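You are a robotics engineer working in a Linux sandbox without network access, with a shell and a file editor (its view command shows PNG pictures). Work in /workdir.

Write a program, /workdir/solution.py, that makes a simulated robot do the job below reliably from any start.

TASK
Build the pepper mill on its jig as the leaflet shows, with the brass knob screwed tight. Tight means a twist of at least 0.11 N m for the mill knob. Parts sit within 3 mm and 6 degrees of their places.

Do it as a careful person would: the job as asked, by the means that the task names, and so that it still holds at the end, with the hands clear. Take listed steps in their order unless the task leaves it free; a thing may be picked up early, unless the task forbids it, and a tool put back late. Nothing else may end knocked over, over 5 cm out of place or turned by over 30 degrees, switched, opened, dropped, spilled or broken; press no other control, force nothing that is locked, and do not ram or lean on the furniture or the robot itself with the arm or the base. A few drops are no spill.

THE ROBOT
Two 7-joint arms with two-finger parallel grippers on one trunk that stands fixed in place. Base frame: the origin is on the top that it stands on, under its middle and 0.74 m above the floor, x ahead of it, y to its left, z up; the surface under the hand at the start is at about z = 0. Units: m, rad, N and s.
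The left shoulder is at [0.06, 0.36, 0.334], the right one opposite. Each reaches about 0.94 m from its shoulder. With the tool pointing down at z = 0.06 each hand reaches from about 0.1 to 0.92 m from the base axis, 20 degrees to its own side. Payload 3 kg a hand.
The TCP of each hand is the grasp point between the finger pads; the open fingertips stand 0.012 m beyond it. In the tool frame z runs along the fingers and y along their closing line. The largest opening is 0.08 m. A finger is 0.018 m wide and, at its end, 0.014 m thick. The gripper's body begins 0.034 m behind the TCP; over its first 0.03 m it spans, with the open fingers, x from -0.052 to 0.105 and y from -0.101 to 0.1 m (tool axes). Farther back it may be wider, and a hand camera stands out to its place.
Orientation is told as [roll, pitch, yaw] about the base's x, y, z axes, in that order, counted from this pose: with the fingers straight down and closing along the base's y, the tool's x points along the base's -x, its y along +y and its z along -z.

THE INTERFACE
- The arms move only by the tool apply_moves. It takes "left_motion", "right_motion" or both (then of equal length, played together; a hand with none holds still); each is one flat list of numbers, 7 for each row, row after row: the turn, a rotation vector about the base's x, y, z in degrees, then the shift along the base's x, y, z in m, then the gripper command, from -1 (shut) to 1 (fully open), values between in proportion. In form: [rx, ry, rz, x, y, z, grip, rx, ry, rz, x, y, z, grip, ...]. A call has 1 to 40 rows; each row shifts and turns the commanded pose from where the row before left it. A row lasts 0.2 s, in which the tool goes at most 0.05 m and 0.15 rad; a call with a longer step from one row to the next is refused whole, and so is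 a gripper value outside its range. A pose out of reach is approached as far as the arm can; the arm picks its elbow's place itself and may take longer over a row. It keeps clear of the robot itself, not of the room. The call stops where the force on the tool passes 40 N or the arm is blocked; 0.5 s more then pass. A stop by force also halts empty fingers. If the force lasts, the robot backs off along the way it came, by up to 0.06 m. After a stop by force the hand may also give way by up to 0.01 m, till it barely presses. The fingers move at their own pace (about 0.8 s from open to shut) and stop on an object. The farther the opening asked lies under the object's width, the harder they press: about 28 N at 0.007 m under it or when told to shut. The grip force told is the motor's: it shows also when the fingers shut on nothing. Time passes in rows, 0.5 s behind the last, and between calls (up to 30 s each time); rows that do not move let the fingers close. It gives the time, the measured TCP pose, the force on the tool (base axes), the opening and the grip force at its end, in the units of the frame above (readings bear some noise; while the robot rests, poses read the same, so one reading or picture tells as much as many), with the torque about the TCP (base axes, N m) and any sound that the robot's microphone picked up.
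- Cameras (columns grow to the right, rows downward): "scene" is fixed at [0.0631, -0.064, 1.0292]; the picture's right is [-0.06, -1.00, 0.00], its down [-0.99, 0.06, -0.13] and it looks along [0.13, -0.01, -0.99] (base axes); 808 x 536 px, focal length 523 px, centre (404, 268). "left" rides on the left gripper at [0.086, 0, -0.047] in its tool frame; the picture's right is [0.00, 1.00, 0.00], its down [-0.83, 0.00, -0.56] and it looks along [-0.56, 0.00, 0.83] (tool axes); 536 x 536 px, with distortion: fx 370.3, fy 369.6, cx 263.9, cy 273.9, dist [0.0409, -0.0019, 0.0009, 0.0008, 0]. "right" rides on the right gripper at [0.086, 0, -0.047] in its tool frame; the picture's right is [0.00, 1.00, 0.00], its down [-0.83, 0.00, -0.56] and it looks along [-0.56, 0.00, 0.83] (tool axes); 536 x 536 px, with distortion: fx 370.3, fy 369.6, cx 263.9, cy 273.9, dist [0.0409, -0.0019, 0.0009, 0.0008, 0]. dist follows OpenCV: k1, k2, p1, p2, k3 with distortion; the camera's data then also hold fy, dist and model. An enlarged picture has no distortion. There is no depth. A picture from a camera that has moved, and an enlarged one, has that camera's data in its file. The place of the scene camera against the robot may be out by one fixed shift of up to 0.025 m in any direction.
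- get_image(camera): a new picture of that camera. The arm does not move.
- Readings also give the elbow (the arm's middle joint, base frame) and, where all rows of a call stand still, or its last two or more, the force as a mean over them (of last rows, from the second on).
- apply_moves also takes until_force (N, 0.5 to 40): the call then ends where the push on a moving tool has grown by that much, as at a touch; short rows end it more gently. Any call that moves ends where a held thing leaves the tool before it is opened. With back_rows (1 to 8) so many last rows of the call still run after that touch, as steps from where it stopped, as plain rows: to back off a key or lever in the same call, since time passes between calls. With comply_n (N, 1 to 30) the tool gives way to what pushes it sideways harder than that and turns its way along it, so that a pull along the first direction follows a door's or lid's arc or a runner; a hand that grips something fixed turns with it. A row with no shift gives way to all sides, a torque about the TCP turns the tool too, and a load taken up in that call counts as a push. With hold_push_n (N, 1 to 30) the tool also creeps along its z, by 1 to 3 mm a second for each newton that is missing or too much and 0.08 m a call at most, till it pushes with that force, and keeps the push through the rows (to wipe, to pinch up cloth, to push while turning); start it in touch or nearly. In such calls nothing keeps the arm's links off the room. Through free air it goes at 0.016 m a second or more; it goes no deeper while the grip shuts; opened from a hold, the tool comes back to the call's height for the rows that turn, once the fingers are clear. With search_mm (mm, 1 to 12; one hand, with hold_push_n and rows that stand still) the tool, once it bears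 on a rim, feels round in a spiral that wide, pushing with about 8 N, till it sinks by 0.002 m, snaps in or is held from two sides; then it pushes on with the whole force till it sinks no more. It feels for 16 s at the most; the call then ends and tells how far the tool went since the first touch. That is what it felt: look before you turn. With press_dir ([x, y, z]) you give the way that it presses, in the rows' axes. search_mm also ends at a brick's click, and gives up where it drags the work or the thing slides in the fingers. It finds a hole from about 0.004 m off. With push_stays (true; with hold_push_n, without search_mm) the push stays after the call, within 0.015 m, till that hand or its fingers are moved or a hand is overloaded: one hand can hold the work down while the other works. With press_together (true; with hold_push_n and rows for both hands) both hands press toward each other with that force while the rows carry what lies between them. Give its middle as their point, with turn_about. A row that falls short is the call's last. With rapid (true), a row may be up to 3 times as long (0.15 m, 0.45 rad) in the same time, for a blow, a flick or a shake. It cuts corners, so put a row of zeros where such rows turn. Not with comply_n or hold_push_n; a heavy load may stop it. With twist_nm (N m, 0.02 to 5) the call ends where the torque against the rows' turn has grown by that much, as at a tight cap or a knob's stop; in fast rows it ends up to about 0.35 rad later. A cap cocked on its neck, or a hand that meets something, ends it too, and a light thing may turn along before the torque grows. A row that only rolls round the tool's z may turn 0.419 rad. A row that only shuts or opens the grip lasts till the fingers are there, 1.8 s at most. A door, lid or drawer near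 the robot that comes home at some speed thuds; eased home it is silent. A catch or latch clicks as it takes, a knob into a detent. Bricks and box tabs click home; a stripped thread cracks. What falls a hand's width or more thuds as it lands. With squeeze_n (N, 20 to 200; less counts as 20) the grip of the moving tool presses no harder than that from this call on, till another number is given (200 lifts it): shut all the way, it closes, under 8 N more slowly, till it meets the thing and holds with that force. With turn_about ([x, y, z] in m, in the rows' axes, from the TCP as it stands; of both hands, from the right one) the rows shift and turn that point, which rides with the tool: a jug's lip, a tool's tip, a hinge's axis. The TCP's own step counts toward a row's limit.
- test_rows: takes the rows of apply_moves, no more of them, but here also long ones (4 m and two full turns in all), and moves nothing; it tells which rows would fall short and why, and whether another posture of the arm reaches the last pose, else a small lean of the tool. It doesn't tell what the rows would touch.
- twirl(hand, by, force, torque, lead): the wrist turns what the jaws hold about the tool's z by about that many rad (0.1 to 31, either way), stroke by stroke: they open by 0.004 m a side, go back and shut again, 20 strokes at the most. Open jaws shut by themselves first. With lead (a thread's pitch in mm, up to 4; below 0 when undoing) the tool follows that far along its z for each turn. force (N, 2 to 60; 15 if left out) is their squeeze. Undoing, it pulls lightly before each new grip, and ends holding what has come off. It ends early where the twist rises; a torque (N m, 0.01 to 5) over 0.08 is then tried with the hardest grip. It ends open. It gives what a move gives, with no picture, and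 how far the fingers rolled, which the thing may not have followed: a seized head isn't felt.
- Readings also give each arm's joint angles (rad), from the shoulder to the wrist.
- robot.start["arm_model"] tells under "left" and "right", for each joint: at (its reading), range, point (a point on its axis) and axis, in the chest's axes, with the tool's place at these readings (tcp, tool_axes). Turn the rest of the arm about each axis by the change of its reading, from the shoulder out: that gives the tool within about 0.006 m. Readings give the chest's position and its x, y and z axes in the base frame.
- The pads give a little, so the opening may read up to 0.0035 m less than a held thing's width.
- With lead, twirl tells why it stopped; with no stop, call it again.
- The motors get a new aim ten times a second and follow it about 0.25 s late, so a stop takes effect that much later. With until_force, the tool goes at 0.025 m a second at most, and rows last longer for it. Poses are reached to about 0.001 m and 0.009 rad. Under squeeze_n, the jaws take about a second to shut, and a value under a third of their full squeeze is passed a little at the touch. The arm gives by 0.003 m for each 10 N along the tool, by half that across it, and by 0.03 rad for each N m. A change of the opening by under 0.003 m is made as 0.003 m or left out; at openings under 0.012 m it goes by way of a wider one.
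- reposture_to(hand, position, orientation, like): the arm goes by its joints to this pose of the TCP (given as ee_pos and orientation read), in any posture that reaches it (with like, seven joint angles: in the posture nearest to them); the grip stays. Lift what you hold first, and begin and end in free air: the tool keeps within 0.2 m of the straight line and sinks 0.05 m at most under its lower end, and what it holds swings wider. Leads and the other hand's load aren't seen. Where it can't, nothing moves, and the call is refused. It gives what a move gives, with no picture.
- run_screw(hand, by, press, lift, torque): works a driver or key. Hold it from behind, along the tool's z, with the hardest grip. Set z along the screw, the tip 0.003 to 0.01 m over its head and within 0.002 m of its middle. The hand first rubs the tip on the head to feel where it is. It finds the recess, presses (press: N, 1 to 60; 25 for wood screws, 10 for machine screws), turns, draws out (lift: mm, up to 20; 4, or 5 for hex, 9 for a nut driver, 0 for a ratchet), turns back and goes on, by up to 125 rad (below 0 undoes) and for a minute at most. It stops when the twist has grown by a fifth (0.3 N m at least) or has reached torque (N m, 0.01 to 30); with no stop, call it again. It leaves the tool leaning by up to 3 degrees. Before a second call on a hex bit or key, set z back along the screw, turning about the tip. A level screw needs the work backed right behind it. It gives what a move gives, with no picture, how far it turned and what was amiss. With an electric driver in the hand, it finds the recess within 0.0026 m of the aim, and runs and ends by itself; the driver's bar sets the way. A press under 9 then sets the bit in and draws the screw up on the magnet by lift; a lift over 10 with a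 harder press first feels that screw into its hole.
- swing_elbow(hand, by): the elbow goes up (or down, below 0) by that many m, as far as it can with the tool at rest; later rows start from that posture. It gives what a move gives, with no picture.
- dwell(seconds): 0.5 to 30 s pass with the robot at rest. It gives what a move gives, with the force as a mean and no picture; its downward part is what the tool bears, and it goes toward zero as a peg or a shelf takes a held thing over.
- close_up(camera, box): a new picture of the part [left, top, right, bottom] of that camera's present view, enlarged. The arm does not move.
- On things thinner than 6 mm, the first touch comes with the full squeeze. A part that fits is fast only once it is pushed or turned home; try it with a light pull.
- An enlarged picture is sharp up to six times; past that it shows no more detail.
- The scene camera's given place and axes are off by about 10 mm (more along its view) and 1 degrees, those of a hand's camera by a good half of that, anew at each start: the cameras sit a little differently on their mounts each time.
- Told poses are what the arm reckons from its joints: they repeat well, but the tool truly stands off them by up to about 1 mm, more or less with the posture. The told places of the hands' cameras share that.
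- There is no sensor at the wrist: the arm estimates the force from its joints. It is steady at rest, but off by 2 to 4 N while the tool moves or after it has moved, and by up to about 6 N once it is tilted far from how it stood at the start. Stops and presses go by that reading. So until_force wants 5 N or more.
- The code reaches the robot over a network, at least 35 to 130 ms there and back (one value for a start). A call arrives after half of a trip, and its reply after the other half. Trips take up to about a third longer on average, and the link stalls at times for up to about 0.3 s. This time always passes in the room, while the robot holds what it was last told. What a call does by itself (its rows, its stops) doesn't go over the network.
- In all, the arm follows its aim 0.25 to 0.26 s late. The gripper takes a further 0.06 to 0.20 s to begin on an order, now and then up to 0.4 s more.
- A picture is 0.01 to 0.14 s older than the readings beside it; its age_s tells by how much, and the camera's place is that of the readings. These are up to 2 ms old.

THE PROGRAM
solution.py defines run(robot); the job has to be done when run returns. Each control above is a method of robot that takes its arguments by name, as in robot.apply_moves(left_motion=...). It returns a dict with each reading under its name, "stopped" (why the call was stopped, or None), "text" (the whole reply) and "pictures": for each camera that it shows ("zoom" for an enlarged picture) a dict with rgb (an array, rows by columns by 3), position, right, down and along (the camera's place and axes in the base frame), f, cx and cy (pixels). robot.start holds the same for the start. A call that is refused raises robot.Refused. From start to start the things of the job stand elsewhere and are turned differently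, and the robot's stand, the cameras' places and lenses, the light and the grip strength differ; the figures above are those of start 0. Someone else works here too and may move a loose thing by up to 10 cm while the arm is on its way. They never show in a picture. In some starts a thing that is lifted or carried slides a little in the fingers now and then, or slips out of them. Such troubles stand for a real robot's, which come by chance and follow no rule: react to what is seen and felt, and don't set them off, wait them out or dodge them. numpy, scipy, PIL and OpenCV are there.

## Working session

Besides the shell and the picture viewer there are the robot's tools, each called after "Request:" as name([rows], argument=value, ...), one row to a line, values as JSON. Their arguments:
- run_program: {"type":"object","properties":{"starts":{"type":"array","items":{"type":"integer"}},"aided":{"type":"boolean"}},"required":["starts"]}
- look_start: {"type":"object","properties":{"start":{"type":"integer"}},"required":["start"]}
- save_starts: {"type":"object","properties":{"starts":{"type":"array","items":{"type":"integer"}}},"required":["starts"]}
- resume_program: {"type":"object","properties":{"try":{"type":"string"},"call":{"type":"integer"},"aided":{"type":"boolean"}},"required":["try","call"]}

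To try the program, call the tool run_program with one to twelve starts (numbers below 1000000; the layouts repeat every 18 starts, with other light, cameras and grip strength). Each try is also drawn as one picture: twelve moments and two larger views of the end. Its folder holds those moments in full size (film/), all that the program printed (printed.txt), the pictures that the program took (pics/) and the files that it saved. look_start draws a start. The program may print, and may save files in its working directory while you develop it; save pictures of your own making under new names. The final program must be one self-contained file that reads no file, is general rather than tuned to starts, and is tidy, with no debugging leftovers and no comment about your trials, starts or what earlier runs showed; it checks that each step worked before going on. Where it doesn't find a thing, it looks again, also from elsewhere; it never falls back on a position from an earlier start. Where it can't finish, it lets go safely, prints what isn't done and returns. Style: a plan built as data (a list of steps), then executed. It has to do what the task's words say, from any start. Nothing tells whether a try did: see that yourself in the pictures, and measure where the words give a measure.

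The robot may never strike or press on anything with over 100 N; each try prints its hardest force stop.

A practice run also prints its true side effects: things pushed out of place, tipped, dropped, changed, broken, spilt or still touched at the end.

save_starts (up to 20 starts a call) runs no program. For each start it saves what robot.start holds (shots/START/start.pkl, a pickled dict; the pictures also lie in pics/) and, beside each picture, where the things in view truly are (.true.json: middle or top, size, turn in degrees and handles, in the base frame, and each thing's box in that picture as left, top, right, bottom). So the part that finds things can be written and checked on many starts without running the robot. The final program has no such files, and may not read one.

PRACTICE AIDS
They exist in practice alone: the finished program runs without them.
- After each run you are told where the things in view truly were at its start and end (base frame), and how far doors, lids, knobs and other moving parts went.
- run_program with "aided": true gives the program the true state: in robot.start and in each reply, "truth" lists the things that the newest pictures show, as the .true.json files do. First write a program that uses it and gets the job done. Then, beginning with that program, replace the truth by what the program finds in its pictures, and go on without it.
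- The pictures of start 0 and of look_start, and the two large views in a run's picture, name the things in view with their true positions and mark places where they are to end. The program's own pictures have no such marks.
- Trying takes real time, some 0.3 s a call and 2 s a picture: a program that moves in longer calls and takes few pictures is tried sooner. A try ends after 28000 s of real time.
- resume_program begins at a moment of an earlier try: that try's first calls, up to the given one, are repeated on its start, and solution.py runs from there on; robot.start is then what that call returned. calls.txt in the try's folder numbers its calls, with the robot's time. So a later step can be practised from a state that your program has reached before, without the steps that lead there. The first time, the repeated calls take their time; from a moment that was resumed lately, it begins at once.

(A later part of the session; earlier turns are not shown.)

```bash
cd /workdir && cat src/60_job.py src/70_plan.py
```

```text
# ----------------------------------------------------------------- the job

# Stands for looking at the jig: change of the hand's yaw, its lean, the camera's distance.
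CALIBRATION_STANDS = (0.0, 0.0, 0.3), (-1.2, 0.0, 0.19), (-0.6, LEAN, 0.19), (0.6, LEAN, 0.19), (1.2, 0.0, 0.19)
INSPECTION_STANDS = (-0.8, 0.0, 0.24), (0.8, 0.0, 0.24), (-0.2, 0.0, 0.3), (1.3, 0.0, 0.3), (-1.3, 0.0, 0.3)

# Where a part is tried next when it doesn't go on: mm along and across the hand, and a turn.
NUDGES = ((0, 0, 0), (0, 0, 0), (1, 0, 0), (-1, 0, 0), (0, 0.8, 0.06), (0, -0.8, -0.06), (2, 0, 0), (-2, 0, 0),
          (0, 0, 0.14), (0, 0, -0.14), (3, 0, 0), (-3, 0, 0))

DETOUR_PRICE = 2.5  # what it costs to set a part down on the way

KNOB_TORQUE, KNOB_PITCH, KNOB_RUN = 0.16, 0.8, 0.0048  # N m, mm, and how far it screws down


def carry_height(part):
    return 0.08 if part is SHAFT else TIP_HEIGHT + 0.014


class Job:
    """The steps of the job."""

    def __init__(self, robot):
        self.robot, self.bench = robot, Bench(robot)
        self.arms = self.bench.arms
        self.stale, self.just_surveyed = True, False
        self.tried = defaultdict(list)  # for a part and an arm: the grips tried, and the price of another try

    # ---- looking

    def look_over_table(self, things, needed, depth=0.0):
        """Finds the leaflet and the things anew; looks from further places for those that are needed."""
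        bench = self.bench
        for arm in sorted(self.arms, key=lambda arm: arm.outward * arm.pose.p[1]):
            arm.station(*OVERVIEW, mirrored=True)
        views = [arm.look() for arm in self.arms]
        leaflet, contrast = find_leaflet(views)
        if contrast < 0.4:
            raise Trouble("the leaflet is not to be seen")
        bench.leaflet = leaflet
        for thing in things:
            bench.places.pop(thing, None)
        for arm, view in zip(self.arms, views):
            bench.scan(arm, view, bench.table, things, depth)
        for arm, lookout in itertools.product(self.arms, LOOKOUTS):
            if bench.missing(needed):
                arm.other.park()
                arm.station(*lookout, mirrored=True)
                view = arm.look()
                bench.scan(arm, view, bench.table, things, depth)
                if bench.fallen.intersection(needed):
                    bench.scan(arm, view, bench.board, bench.missing(needed))

    def find_fixtures(self, things, depth):
        self.look_over_table(things, things, depth)
        for thing in self.bench.missing(things):
            raise Trouble(f"the {thing.name} is not to be seen")

    def find_parts(self, needed=PARTS):
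        self.look_over_table([part for part in PARTS if part not in self.bench.built], needed)
        self.stale, self.just_surveyed = False, True

    def go_over_jig(self, arm):
        jig = self.bench.places[JIG]
        arm.other.park()
        arm.station(at_height(jig.p, TOP_HEIGHT), heading(jig.p - arm.chain.shoulder) / 2, 0.0)
        arm.trail = [arm.pose]

    def face(self, arm, point, change, lean, distance):
        """Goes from over the jig to a stand that faces a point; tells whether there was room for that."""
        axes = about_z(change) @ arm.trail[0].R @ turn([0.0, lean, 0.0])
        goal = Pose(point - axes @ (arm.mount.p + distance * arm.mount.axis), axes)
        free = arm.clearance([goal, arm.trail[0]], self.bench.room(arm)) > 0.01
        if free:
            arm.move(goal)
        return free

    def calibrate(self, side):
        """Finds how a camera truly sits on its hand, from views of the jig."""
        arm, jig, matches = self.arms[side], self.bench.places[JIG], []
        jig = Pose(at_height(jig.p, 0), jig.R)
        self.go_over_jig(arm)
        for stand in (None, *CALIBRATION_STANDS):
            boss = jig.out(BOSS_HEIGHT * UP)
            if stand and not self.face(arm, boss, *stand):
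                continue
            view = arm.look(boss, 0.035 if stand else 0.08)
            pose, support = locate(view, JIG, jig, freedom((0.03, 0.03, 0.025), (0, 0, 0.05)), keep=5)
            if support > 0.45:
                matches.append(Match.of(view, JIG.shape, pose, (), 3))
                arm.mount, jig = adjust_mount(matches, jig, arm.told_mount)
        arm.retreat()
        views = [match.view for match in matches]
        for _ in range(2):
            for view in views:
                view.camera = view.tool @ arm.mount
            fits = [locate(view, JIG, jig, freedom((0.002, 0.002, 0.003), (0, 0, 0.02)), keep=1) for view in views]
            matches = [Match.of(view, JIG.shape, pose, (), 3) for view, (pose, _) in zip(views, fits)]
            arm.mount, jig = adjust_mount(matches, jig, arm.told_mount)
        if sum(support > 0.45 and norm((pose.p - jig.p)[:2]) < 0.0018 for pose, support in fits) < 4:
            arm.mount = arm.told_mount
            raise Trouble(f"the {arm.side} camera's views of the jig don't agree")
        arm.jig = self.bench.places[JIG] = Pose(at_height(jig.p, 0), jig.R)

    def check_surroundings(self, arm, point):
        if not self.just_surveyed and self.bench.sight(arm.look(), self.bench.table, 30).has_stray(point, 0.2):
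            raise Trouble("something on the table has been moved")

    def find_below(self, arm, part):
        """Measures a part exactly from the hand that hovers over it."""
        guess, hiders = self.bench.places[part], self.bench.things(but=part) + arm.fingers()
        view = arm.look(part.middle(guess), 0.55 * part.size + 0.008)
        sway = 0.03 * (part is SHAFT and is_upright(guess))
        free = freedom((0.007, 0.007, 0), (sway, sway, 0.3 if is_lying(guess) else 0.15 * part.keyed))
        guesses = [guess, part.reversed(guess)] if part in self.bench.fallen and part.has_ends else [guess]
        fits = [locate(view, part, each.spun(spin), free, hiders)
                for each in guesses for spin in ((0.0,) if is_lying(each) else part.spins)]
        pose, support = max(fits, key=lambda fit: fit[1] + 0.1 * is_upright(fit[0]) + 0.02 * fit[0].axis @ guess.axis)
        if support < 0.27:
            raise Trouble(f"the {part.name} is no longer where it was")
        self.bench.places[part] = pose
        return pose

    def find_in_hand(self, arm):
        """Measures how the held part sits in the fingers: as it was taken, slid down, or askew."""
        part, guess = arm.holding, arm.pose @ arm.held
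        if part is SHAFT:
            view = arm.look(guess.out(0.01 * UP), 0.022)
        else:
            view = arm.look(part.middle(guess), 0.55 * part.size + 0.006)
        across = arm.pose.R[:, 1]
        axes = np.c_[np.cross(across, UP), across, UP]
        tilt, spin = 0.001 / max(norm(arm.held.p), 0.03), 0.04 * part.keyed
        slips = [freedom((0.001, 0.001, 0.001), (tilt / 2, tilt, spin), axes),
                 freedom((0.001, 0.001, 0.012), (tilt / 2, tilt, spin), axes),
                 freedom((0.005, 0.001, 0.012), (tilt, 6 * tilt, 3 * spin), axes)]
        pose, support = locate_nearest(view, part, guess, slips[:1 if part is SPRING else None],
                                       arm.fingers(), arm.pose.p)
        if support < 0.22:
            raise Trouble(f"the {part.name} is not to be seen in the fingers")
        arm.held = arm.pose.inverse() @ pose

    def find_entry(self, arm, part):
        """Where a part has to go in: the jig's socket, or the shaft's tip."""
        hiders = [(part, arm.pose @ arm.held)]
        if part is SHAFT:
            view = arm.look(arm.jig.out(BOSS_HEIGHT * UP), 0.028)
            entry, support = locate(view, JIG, arm.jig, freedom((0.003, 0.003, 0)), hiders)
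        else:
            view, seat = arm.look(arm.jig.out((TIP_HEIGHT - 0.007) * UP), 0.018), self.bench.seat(SHAFT, arm.jig)
            sways = [freedom((0.001, 0.001, 0), (sway, sway, 0.05)) for sway in (0.02, 0.06)]
            hiders += self.bench.mill(arm.jig)[1:]
            shaft, support = locate_nearest(view, SHAFT, seat, sways, hiders, seat.p)
            entry = Pose(shaft.out((SHAFT.height - 0.005) * UP))
        if support < 0.35:
            raise Trouble(f"the place for the {part.name} is not to be seen")
        return Pose(at_height(entry.p, 0), arm.jig.R)

    def inspect(self, arm, part, run=0.0):
        """Looks at a part's seat from two sides, and up to a run over it; gives the part's pose if it is there."""
        seat = self.bench.seat(part, arm.jig).raised(run / 2)
        point = seat.out((part.height - 0.01 if part is SHAFT else part.height / 2) * UP)
        reach, play = (0.02, 0.008) if part is SHAFT else (0.55 * part.size + 0.006, 0.005)
        hiders = [(JIG, arm.jig), *(pair for pair in self.bench.mill(arm.jig) if pair[0] is not part)]
        rays, offsets = [], []
        self.go_over_jig(arm)
        for stand in INSPECTION_STANDS:
            if offsets or not self.face(arm, point, *stand):
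                continue
            view = arm.look(point, reach)
            pose, support = locate(view, part, seat, freedom((play, play, 0), (0, 0, 0.1 * part.keyed)), hiders)
            if support > 0.3:
                rays.append((view.camera.p - point, unit(point + pose.p - seat.p - view.camera.p)))
                offsets = [offset for offset, apart in (crossing(ray, rays[-1]) for ray in rays[:-1])
                           if apart < 0.002 and norm(offset[:2]) < play - 0.002 and abs(offset[2]) < 0.0028 + run / 2]
        arm.retreat()
        return seat.shifted(offsets[0]) if offsets else None

    # ---- handling

    def best_route(self, part, choices, to_mill, slack=0.0):
        """The best route and its arm, from pairs of an arm and its ways; a grasp is rather not tried twice."""
        routes, opening = [], grip_opening(part, self.bench.places[part])
        for arm, ways in choices:
            for grip, price in self.tried[part, arm]:
                ways = ways.priced(price * ways.resemble(grip))
            rooms = replace(self.bench.room(arm, part), slack=slack), self.bench.room(arm, part, mill=not to_mill)
            with suppress(Trouble):
                routes.append((plan_route(arm.chain, ways, opening, *rooms, carry_height(part)), arm))
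        return min(routes, key=lambda found: found[0].cost, default=(None, None))

    def best_detour(self, part, tight):
        choices = [(arm, ways_to_spot(part, self.bench.places[part], spot, heading(spot - arm.chain.shoulder), tight))
                   for arm in self.arms for spot in self.bench.free_spots(arm)]
        return self.best_route(part, choices, to_mill=False, slack=0.006 * tight)

    def choose_route(self, part):
        """A route and its arm, and whether it leads to the mill rather than to a handier spot."""
        pose = self.bench.places[part]
        choices = [(arm, ways_to_mill(part, pose, arm.jig)) for arm in self.arms if is_upright(pose)]
        direct = self.best_route(part, choices, to_mill=True)
        if direct[0] and direct[0].cost < DETOUR_PRICE:
            return *direct, True
        detour = self.best_detour(part, tight=False)
        if direct[0] and (not detour[0] or direct[0].cost < detour[0].cost + DETOUR_PRICE):
            return *direct, True
        detour = detour if detour[0] else self.best_detour(part, tight=True)
        if not detour[0]:
            raise Trouble(f"neither hand can get at the {part.name}")
        return *detour, False

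    def take(self, arm, part, route):
        """Grips a part and lifts it to the route's via point; tells whether the route has proved fit for that."""
        before = self.bench.places[part]
        self.tried[part, arm].append((route.grip, 0.7))
        arm.other.park()
        arm.travel(route.top)
        self.check_surroundings(arm, route.grip.p)
        arm.opening = opening = grip_opening(part, before)
        if not arm.can_reach(route.poses) or arm.clearance(route.poses[:3], self.bench.room(arm, part)) < -0.008:
            self.tried[part, arm].append((route.grip, 20.0))
            return False
        arm.advance(route.via)
        arm.advance(route.hover)
        pose = self.find_below(arm, part)
        self.check_surroundings(arm, route.grip.p)
        if pose.axis @ before.axis < 0:
            arm.retreat()
            return False
        spin = wrap(pose.yaw - before.yaw, QUARTER) if part is SHAFT else 0.0
        if is_lying(pose):
            spin = heading(pose.axis) - heading(before.axis)
        on_axis = before.into(route.grip.p) * UP
        grip = Pose(route.grip.p + at_height(pose.out(on_axis) - before.out(on_axis), 0), about_z(spin) @ route.grip.R)
        hover = grip.shifted(route.hover.p - route.grip.p)
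        arm.move(hover)
        arm.trail.append(hover)
        arm.approach(grip)
        arm.origin, arm.held = (hover, pose), arm.pose.inverse() @ pose
        arm.held.p[1] -= arm.held.out(on_axis)[1]
        arm.set_opening(0.0)
        if not 0.003 < arm.gap < opening - 0.008:
            arm.set_opening(opening)
            raise Trouble(f"the fingers missed the {part.name}")
        arm.holding = part
        del self.bench.places[part]
        arm.retreat(depth=1, pace=0.03)
        return True

    def set_aside(self, arm, part, route):
        """Sets the held part down on a free spot, turning it toward upright on the way."""
        self.bench.fallen.add(part)
        self.stale = True
        for goal in (route.out, route.aside, route.over):
            arm.advance(goal)
        arm.set_down(route.end)
        arm.rise()

    def bring(self, part):
        """Brings a part to the mill, by way of a free spot where it has fallen or is hard to get at.

        Gives the arm that did so, or nothing where the part isn't on the table.
        """
        for _ in range(8):
            if self.stale or self.bench.missing([part]):
                self.find_parts([part])
            if self.bench.missing([part]):
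                return None
            route, arm, to_mill = self.choose_route(part)
            if not self.take(arm, part, route):
                continue
            if to_mill:
                self.thread(arm, part, route)
                return arm
            self.set_aside(arm, part, route)
        raise Trouble(f"the {part.name} can't be brought to a handy place")

    def lower(self, arm, place, depth, enough):
        """Lowers the held part at a place, trying around it till its bottom is low enough."""
        def goal(nudge, height):
            along, across, twist = nudge
            side = arm.pose.R[:, 1]
            point = at_height(place.p, height) + 0.001 * (along * np.cross(side, UP) + across * side)
            return arm.presenting(Pose(point, about_z(twist) @ place.R))

        def bottom():
            return (arm.pose @ arm.held).p[2]

        for attempt, nudge in enumerate(NUDGES):
            if attempt == 1 and bottom() > enough:
                self.find_in_hand(arm)
            if bottom() < enough:
                return
            if attempt:
                arm.move(arm.pose.raised(0.004), pace=0.004)
                arm.move(goal(nudge, bottom()), pace=0.004)
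            arm.feel(goal(nudge, depth), pace=0.003)
        if bottom() > enough:
            raise Trouble(f"the {arm.holding.name} doesn't go on")

    def thread(self, arm, part, route):
        """Brings the held part over the mill and down to its seat, or as near as the hand can follow."""
        arm.advance(route.aside)
        self.find_in_hand(arm)
        entry = self.find_entry(arm, part)
        if (arm.pose @ arm.held).tilt > 0.3:
            raise Trouble(f"the {part.name} is askew in the fingers")
        start = arm.presenting(entry.raised(carry_height(part)))
        if start.p[2] > arm.pose.p[2] + 0.002:
            arm.advance(Pose(at_height(arm.pose.p, start.p[2]), arm.pose.R))
        arm.advance(start, pace=0.02)
        arm.trail.append(arm.pose)
        if part is SHAFT:
            self.lower(arm, entry, part.seat - 0.001, part.seat + 0.003)
        elif part is KNOB:
            self.lower(arm, entry, part.seat + KNOB_RUN - 0.002, TIP_HEIGHT - 0.004)
        else:
            end = max(part.seat - 0.001, route.end.p[2] + carry_height(part) - start.p[2])
            if end < SHOULDER_HEIGHT - 0.01:
                self.lower(arm, entry, SHOULDER_HEIGHT - 0.008, SHOULDER_HEIGHT - 0.004)
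                entry = arm.jig.shifted(np.clip((entry.p - arm.jig.p) / 2, -0.001, 0.001))
            self.lower(arm, entry, end, end + 0.0035)
        arm.let_go()
        arm.retreat(len(arm.trail) - 1, pace=0.025)
        arm.rise()

    def put_back(self, arm):
        """Returns the held part to where it stood."""
        hover, place = arm.origin
        grip = place @ arm.held.inverse()
        arm.retreat(depth=1, pace=0.02)
        arm.advance(hover)
        if arm.holding is SHAFT and is_upright(place):
            arm.advance(grip.raised(0.025), pace=0.02)
            with suppress(Trouble):
                self.lower(arm, place, place.p[2] - 0.001, place.p[2] + 0.003)
            arm.let_go()
        else:
            arm.set_down(grip)

    # ---- the steps

    def raise_hands(self):
        for arm in self.arms:
            arm.rise()
            arm.move(Pose(np.minimum(arm.pose.p, [0.45, 1.0, 1.0]), arm.pose.R))
        self.clear_hands()

    def clear_hands(self):
        for arm in sorted(self.arms, key=lambda arm: -arm.pose.p[2]):
            arm.park()

    def fit(self, part):
        """Takes a part from the table, fits it to the mill and checks that it sits there."""
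        bench = self.bench
        arm = self.bring(part)
        bench.places[part] = bench.seat(part)
        if not any(self.inspect(arm, part, KNOB_RUN * (part is KNOB)) for arm in ((arm, arm.other) if arm else self.arms)):
            raise Trouble(f"the {part.name} is neither in its seat nor on the table")
        del bench.places[part]
        bench.built.append(part)
        self.just_surveyed = False

    def tighten(self):
        """Turns the knob till its twist has risen to the torque that holds it tight."""
        arm = min(self.arms, key=lambda arm: norm(arm.pose.p - arm.jig.p))
        knob = self.inspect(arm, KNOB, KNOB_RUN)
        if not knob:
            raise Trouble("the knob is not to be seen on the shaft")
        grip = Pose(knob.out(KNOB.grips[0][1] * UP), arm.pose.R)
        arm.opening = grip_opening(KNOB, knob)
        arm.move(grip.raised(0.04))
        arm.approach(grip)
        for _ in range(6):
            reply = arm.read(self.robot.twirl(hand=arm.side, by=31, force=15, torque=KNOB_TORQUE, lead=KNOB_PITCH))
            if "rose to the torque" in (reply["stopped"] or ""):
                break
        else:
            raise Trouble("the knob doesn't get tight")
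        arm.rise()
        if not self.inspect(arm, KNOB):
            raise Trouble("the knob is not down on the plate")

    def recover(self):
        """Puts back what a hand still holds, and takes the hands up and out of the way."""
        self.stale = True
        for arm in self.arms:
            for _ in range(3):
                try:
                    if arm.holding:
                        self.put_back(arm)
                    arm.retreat(pace=0.025)
                    arm.rise()
                    break
                except Exception as trouble:
                    print(f"While drawing back: {trouble}.")


# ---------------------------------------------------------------- the plan

@dataclass(frozen=True)
class Step:
    words: str
    action: str
    arguments: tuple = ()
    attempts: int = 3


PLAN = [
    Step("raise the hands", "raise_hands"),
    Step("find the jig", "find_fixtures", ((JIG, HOLDER), 0.025)),
    Step("calibrate the left camera", "calibrate", (0,)),
    Step("calibrate the right camera", "calibrate", (1,)),
    Step("find the shaft's holder", "find_fixtures", ((HOLDER,), 0.0)),
    Step("find the parts", "find_parts"),
    *(Step(f"fit the {part.name}", "fit", (part,), attempts=8) for part in PARTS),
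    Step("screw the knob tight", "tighten"),
    Step("take the hands clear", "clear_hands"),
]


def carry_out(job, step):
    """Tries a step till it has worked; tells whether it has."""
    for _ in range(step.attempts):
        try:
            getattr(job, step.action)(*step.arguments)
            return True
        except Exception as trouble:
            print(f"Trying to {step.words}: {trouble}.")
            job.bench.fallen.update(part for part in step.arguments if part in PARTS)
            job.recover()
    return False


def run(robot):
    job = Job(robot)
    for index, step in enumerate(PLAN):
        if not carry_out(job, step):
            with suppress(Exception):
                job.clear_hands()
            print("Not done: " + "; ".join(left.words for left in PLAN[index:]) + ".")
            return
    print("The pepper mill is built, and its knob is tight.")
```

```bash
cd /workdir && dev/build.sh && grep -c INJECT solution.py; sed -n 70,90p src/42_find.py; cat dev/build.sh dev/x_drop.py dev/t_why.py dev/t_post.py dev/t_plan.py dev/log.sh dev/spy.py
```

```text
0
        odd = cv2.morphologyEx((odd & self.open).astype(np.uint8), cv2.MORPH_CLOSE, np.ones((3, 3)))
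        self.contours = cv2.findContours(odd, cv2.RETR_EXTERNAL, cv2.CHAIN_APPROX_NONE)[0]
        self.odd = cv2.drawContours(odd, self.contours, -1, 1, cv2.FILLED) > 0

    def blobs(self):
        """The odd patches that are larger than crumbs: large ones first, those that are cut off last."""
        inner = cv2.erode(np.pad(self.open[1:-1, 1:-1], 1).astype(np.uint8), np.ones((3, 3)))
        blobs = []
        for contour in self.contours:
            middle, sides, _ = rectangle = cv2.minAreaRect(contour)
            runs = np.diff(self.view.on_level(cv2.boxPoints(rectangle), 0.0), axis=0)
            scale = self.view.scale(self.view.on_level(np.array(middle), 0.015))
            length, area = (max(sides) + 1) / scale, cv2.contourArea(contour) / scale ** 2
            if 0.009 < length < 0.23 and area > 0.005 ** 2:
                cut = inner[contour[:, 0, 1], contour[:, 0, 0]].mean() < 0.7
                blobs.append(Blob(self.view, np.array(middle), length, heading(max(runs, key=norm)), area, cut))
        return sorted(blobs, key=lambda blob: (blob.cut, -blob.area))

    def has_stray(self, point, reach):
        """Whether anything thicker than a finger stands near a point."""
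        width = int(0.014 * self.view.scale(point)) + 1
#!/bin/bash
cd /workdir
cat src/[0-9]*.py > dev/full.py
if [ -n "$1" ]; then cat dev/full.py "$@" > solution.py; else cp dev/full.py solution.py; fi
python3 -m py_compile solution.py


RNG = np.random.default_rng(int(time.time()))
_move = Arm.move
COUNT = defaultdict(int)
def move(self, goal, pace=0.04):
    if self.holding and pace >= 0.02 and caller(3) in ('take', 'thread', 'set_aside') and COUNT[self.holding] < 1 and RNG.random() < 0.13:
        rows = self.rows_to(goal, pace); self.play(rows[:RNG.integers(1, len(rows) + 1)])
        part, self.holding = self.holding, None; COUNT[part] += 1
        print('   INJECT', part.name, self.pose.p.round(3), caller(3)); self.set_opening(min(OPEN, self.gap + .012))
        raise Dropped('injected')
    return _move(self, goal, pace)
Arm.move = move
from t_plan import *
import full
_d=Ways.driven
def driven(self,chain,legs,room,carried,keep=40):
    q,l,s=chain.follow(self.q,legs,room,carried); l=np.minimum(l,self.least); print(f'   {len(self)}:{(l>LEAST_ROOM).sum()} max {l.max():.4f} lost {(l==-1).sum()}',end=';')
    return _d(self,chain,legs,room,carried,keep)
def why(job,p,slack=0.0,**k):
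    b=job.bench; Ways.driven=driven
    for a in job.arms:
        print('\n',a.side,end=' '); job.tried.clear(); spot=b.free_spots(a)[0]
        w=job.best_route(p,[(a,ways_to_spot(p,b.places[p],spot,heading(spot-a.chain.shoulder),**k))],False,slack); print(tell(*w),end='')
    Ways.driven=_d; print()
from t_plan import *
ALL={t.name:t for t in (*PARTS,JIG,HOLDER)}
def job_at(f,s=0):
    d=pickle.load(open(f+'.pkl','rb')); job=Job(types.SimpleNamespace(start=layout(s%18)[1])); b=job.bench
    b.places={ALL[k]:Pose(*p) for k,p in d['places'].items()}; b.built=[ALL[k] for k in d['built']]; b.leaflet=Pose(*d['leaflet'])
    for a in job.arms:
        a.jig=b.places[JIG]; a.q=np.array(d['q'] if a.side==d['side'] else d['other']); a.pose=a.chain.pose(a.q)
        if a.side==d['side']: a.mount=Pose(*d['mount']); a.pose=Pose(*d['tool']); a.gap=d['gap']
    return job,d
if __name__=='__main__':
  for s,p in((24,FOOT),(25,BODY)):
    f=[f for f in files(f'014_start{s}','check_surroundings') if p.name in pickle.load(open(f+'.pkl','rb'))['places'] and len(pickle.load(open(f+'.pkl','rb'))['built'])==PARTS.index(p)][0]
    job,d=job_at(f,s); b=job.bench
    w,a=job.best_route(p,[(arm,ways_to_mill(p,b.places[p],arm.jig)) for arm in job.arms],True)
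    print(tell(w,a),'\n top',w.top_q,'\n got',d['q'],'\n via',w.via_q,w.via,w.point)
    q=a.q[None]; R=tool_axes(w.yaw,w.lean)[None]
    for pt in(w.via,w.point+w.hover,w.point):
        q,l,st=a.chain.follow(q,[(pt[None],R)],b.room(a,p),finger_balls(grip_opening(p))); print('    ',q[0],l,st)
import sys,time,types
from data import *
from layouts import layout
def job_of(s):
    T,st=layout(s); job=Job(types.SimpleNamespace(start=st)); b=job.bench
    L=T['mill leaflet']; R=about_z(np.radians(L['yaw']+90)); b.leaflet=Pose(np.array([*L['centre'][:2],0])-R[:,0]*.0965,R)
    sh=np.array(T['mill shaft']['centre']); b.places[JIG]=jig=Pose(np.array([sh[0]-.08,sh[1]-.29,0])); b.places[HOLDER]=Pose(at_height(sh,0))
    for a in job.arms: a.jig=jig
    for p in PARTS:
        if p.name in T: b.places[p]=Pose(np.array([*T[p.name]['centre'][:2],0.006*(p is SHAFT)]),about_z(np.radians(T[p.name]['yaw'])))
    return job
def tell(w,a): return a and f'{a.side} cost {w.cost:.2f} lean {np.degrees(np.arcsin(w.grip.R[2,0])):.0f}->{np.degrees(np.arcsin(w.end.R[2,0])):.0f} yaw {np.degrees(heading(np.cross(w.grip.R[:, 1], UP))):.0f} end {w.end.p}'
if __name__=='__main__':
  rng=np.random.default_rng(int(sys.argv[2]))
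  for s in map(int,sys.argv[2:]):
    job=job_of(s); b=job.bench
    for p in PARTS:
        if p in b.places:
            t0=time.time(); pose=b.places[p]
            if float(sys.argv[1]) and p is not SHAFT:
                for _ in range(20):
                    a=rng.uniform(0,7); new=pose.shifted(float(sys.argv[1])*np.array([np.cos(a),np.sin(a),0]))
                    if b.room(job.arms[0],p).distance(new.p+.005*UP)>p.radius+.015 and abs(new.p[1])<.57: pose=b.places[p]=new; break
            w,a=job.best_route(p,[(arm,ways_to_mill(p,pose,arm.jig)) for arm in job.arms],True)
            if not a:
                w,a=job.best_route(p,[(arm,ways_to_spot(p,pose,x)) for arm in job.arms for x in b.free_spots(arm,p)],False); (not a or w.cost>1.8) and print(s,p.name,pose.p,'SHIFT',tell(w,a),f'{time.time()-t0:.0f}s',flush=True)
                if a:
                    pose=b.places[p]=Pose(at_height(w.end,0)); w,a=job.best_route(p,[(arm,ways_to_mill(p,pose,arm.jig)) for arm in job.arms],True)
                    if not a or w.cost>.5: print('      then',tell(w,a))
            elif w.cost>2.5: print(s,p.name,pose.p,tell(w,a),f'{time.time()-t0:.0f}s',flush=True)
            del b.places[p]
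        b.built.append(p)
#!/bin/bash
# compact log: dev/log.sh RUN [all]
if [ -n "$2" ]; then cut -c1-170 /workdir/runs/$1/log.txt | awk '!($1==p && /find_in_hand/){print} {p=$1}'; else grep -E "^END|Trying|While|Not done|HEARD|left the|blocked|passed|Trace|Error|built|TEST|TRUTH|route False|INJECT|RESULT" /workdir/runs/$1/log.txt | cut -c1-200; fi


import pickle, time, sys, traceback
from PIL import Image
np.set_printoptions(precision=4, suppress=True, linewidth=200)
_print = print; _LOG = None
def print(*a, **k):
    global _LOG
    e = sys.exc_info()[1]
    if e and not isinstance(e, Trouble) and str(a[0]).startswith(('Trying', 'While')): a = a + ('Error', traceback.format_exc()[-900:])
    _LOG = _LOG or open('log.txt', 'w'); _print(*a, file=_LOG, flush=True)
    if str(a[0]).startswith(('Not done', 'The pepper', 'END')): _print(str(a[0])[:60])
class Spy:
    """dev: keeps the truth, logs stops and sounds"""
    def __init__(s, robot):
        s._r, s.start, s.Refused, s.truth, s.t, s.n, s.fresh = robot, robot.start, robot.Refused, {}, 0, 0, {}
        s.watch = False; s._note('start', robot.start)
    def _note(s, name, r):
        s.t = r.get('t', s.t)
        if 'truth' in r and r.get('pictures'):
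            T = r['truth']; T = T if isinstance(T, list) else T['things']
            s.fresh = {t['name']: t for t in T}
            for k, t in s.fresh.items():
                o = s.truth.get(k)
                if o and s.watch and (norm(np.subtract(o['centre'], t['centre'])) > .01 or abs(o['tilt'] - t['tilt']) > 10): print(f'   [{s.n}] TRUTH {k} {t["centre"]} tilt {t["tilt"]} yaw {t["yaw"]}')
            s.truth.update(s.fresh)
        if r.get('stopped'):
            side = 'left' if '(left' in r['stopped'] or s.hand == 'left' else 'right'
            print(f'   [{s.n}] STOP', r['stopped'].split(';')[0].replace('the force on the tool changed by as much as was asked', 'touch'), r.get(side + '_wrist_force'), r.get(side + '_ee_pos'))
        if name == 'test_rows' and 'every row' not in r['text']: print(f'   [{s.n}] TEST', r['text'][:200].replace('\n', ' '))
        if r.get('heard'): print(f'   [{s.n}] HEARD', r['heard'])
        if name in ('twirl', 'run_screw'): print(f'   [{s.n}]', [l for l in r['text'].split('\n') if l.split('_')[0] not in ('left', 'right') and 'chest' not in l and 'head pan' not in l])
        s.last = r
        return r
    def __getattr__(s, name):
        def call(**k):
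            s.n += 1; s.hand = k.get('hand')
            return s._note(name, getattr(s._r, name)(**k))
        return call
SPY = None
def caller(k=2): return sys._getframe(k).f_code.co_name
_look = Arm.look
def look(self, point=None, reach=0.0):
    v = _look(self, point, reach); r = self.robot
    v.name = name = f'v{r.n:04d}_{caller()}'.replace('<', '').replace('>', '')
    Image.fromarray(v.rgb).save(name + '.png', compress_level=1)
    m = self.mount
    pickle.dump(dict(side=self.side, f=v.f, cx=v.centre[0], cy=v.centre[1], tool=(v.tool.p, v.tool.R), mount=(m.p, m.R), told=(self.told_mount.p, self.told_mount.R),
                     truth=r.fresh, gap=self.gap, q=self.q, point=point, reach=reach, other=self.other.q, held=self.holding and (self.holding.name, self.held.p, self.held.R),
                     places={k.name: (p.p, p.R) for k, p in JOB.bench.places.items()}, built=[p.name for p in JOB.bench.built],
                     leaflet=JOB.bench.leaflet and (JOB.bench.leaflet.p, JOB.bench.leaflet.R)), open(name + '.pkl', 'wb'))
    return v
Arm.look = look
def versus(thing, pose):
    t = SPY.fresh.get(thing.name)
    if not t: return ''
    return f'err {((thing.middle(pose) - t["centre"]) * 1000).round(1)} tilt {np.degrees(pose.tilt):.0f}/{t["tilt"]}' + (f' dyaw {np.degrees(wrap(pose.yaw - np.radians(t["yaw"]), QUARTER)):.0f}' if thing.keyed else '')
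_locate = locate
def locate(view, thing, guess, *a, **k):
    pose, s = _locate(view, thing, guess, *a, **k); c = caller()
    if c in ('<listcomp>', '<genexpr>'): c = caller(3)
    if c not in ('identify', 'calibrate'):
        if s > .45 or c != 'find_below' or not thing.keyed or is_lying(pose): print(f'  {view.name} {thing.name} sup {s:.2f} d {((thing.middle(pose) - thing.middle(guess)) * 1000).round(1)}', versus(thing, pose))
        with open(view.name + '.fit', 'ab') as f: pickle.dump((thing.name, pose.p, pose.R, s, guess.p, guess.R), f)
    return pose, s
_inspect = Job.inspect
def inspect(self, arm, part, raised=0.0):
    r = _inspect(self, arm, part, raised); print('  inspect', part.name, r and ((r.p - self.bench.seat(part, arm.jig).p) * 1000).round(1)); return r
Job.inspect = inspect
_identify = identify
def identify(sight, blob, things, fallen, depth=0.0):
    t0 = time.process_time(); s, thing, pose = _identify(sight, blob, things, fallen, depth)
    print(f'  {sight.view.name} blob {blob.point(0)[:2].round(3)} {blob.length * 1000:.0f}{"c" * bool(blob.cut)} ->', thing and f'{thing.name} {s:.2f} {versus(thing, pose)}', f'{time.process_time() - t0:.0f}s')
    if thing:
        with open(sight.view.name + '.fit', 'ab') as f: pickle.dump((thing.name, pose.p, pose.R, s, pose.p, pose.R), f)
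    return s, thing, pose
def leanof(P): return np.degrees(np.arcsin(P.R[2, 0]))
def tell(w, a): return a and f'{a.side} cost {w.cost:.2f} at {w.grip.p.round(3)} lean {leanof(w.grip):.0f}->{leanof(w.end):.0f} yaw {np.degrees(heading(np.cross(w.grip.R[:, 1], UP))):.0f}->{np.degrees(heading(np.cross(w.end.R[:, 1], UP))):.0f} end {w.end.p.round(3)}'
_route = Job.choose_route
def choose_route(self, part):
    w, a, m = _route(self, part); print('  route', m, tell(w, a)); return w, a, m
Job.choose_route = choose_route
_carry = carry_out
def carry_out(job, step):
    global JOB; JOB = job
    print(f'== {step.words} t={SPY.t:.0f} call {SPY.n}'); ok = _carry(job, step)
    if step.action == 'calibrate':
        a = job.arms[step.arguments[0]]; print('  mount', ((a.mount.p - a.told_mount.p) * 1000).round(1), np.degrees(turn_between(a.told_mount.R, a.mount.R)).round(2), 'jig', a.jig and (a.jig.p * 1000).round(1), a.jig and round(np.degrees(a.jig.yaw), 2))
    return ok
_over = Job.look_over_table
def look_over_table(self, *a, **k):
    SPY.watch = True; print(f'  survey t={SPY.t:.0f}')
    try: return _over(self, *a, **k)
    finally: SPY.watch = False
Job.look_over_table = look_over_table
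_run = run
def run(robot):
    global SPY; SPY = Spy(robot); _run(SPY); print(f'END t={SPY.t:.0f} calls {SPY.n}')
```

Request:
run_program(starts=[124])

```text
start 124: the program ran to its end; ended at 1020 s after 492 calls; force stops 0; side effects: none; picture: runs/024_start124/film.png
truly, at the start (base frame, m): mill shaft middle [0.42, 0.21, 0.086], turned -90.0 degrees; grinding cone middle [0.16, -0.009, 0.009], turned -143.0 degrees; grinding ring middle [0.249, -0.237, 0.009], turned -89.0 degrees; spring middle [0.25, -0.068, 0.007], turned 132.0 degrees; guide bush middle [0.252, 0.045, 0.005], turned -82.0 degrees; mill foot middle [0.184, -0.098, 0.03], turned 67.0 degrees; mill body middle [0.334, 0.082, 0.03], turned 131.0 degrees; mill head middle [0.083, -0.141, 0.019], turned -87.0 degrees; drive plate middle [0.547, 0.227, 0.004], turned -169.0 degrees; mill knob middle [0.431, -0.374, 0.01], turned 142.0 degrees; mill leaflet middle [0.545, -0.061, 0.133], turned -78.0 degrees
truly, at the end (base frame, m): mill foot middle [0.34, -0.08, 0.042], turned 76.0 degrees; mill body middle [0.34, -0.08, 0.094], turned 133.0 degrees; mill head middle [0.34, -0.08, 0.136], turned -87.0 degrees; drive plate middle [0.341, -0.08, 0.16], turned 179.0 degrees; mill knob middle [0.341, -0.08, 0.175], turned 148.0 degrees
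Trying to fit the spring: the fingers missed the spring.
Trying to fit the drive plate: something on the table has been moved.
The pepper mill is built, and its knob is tight.
```

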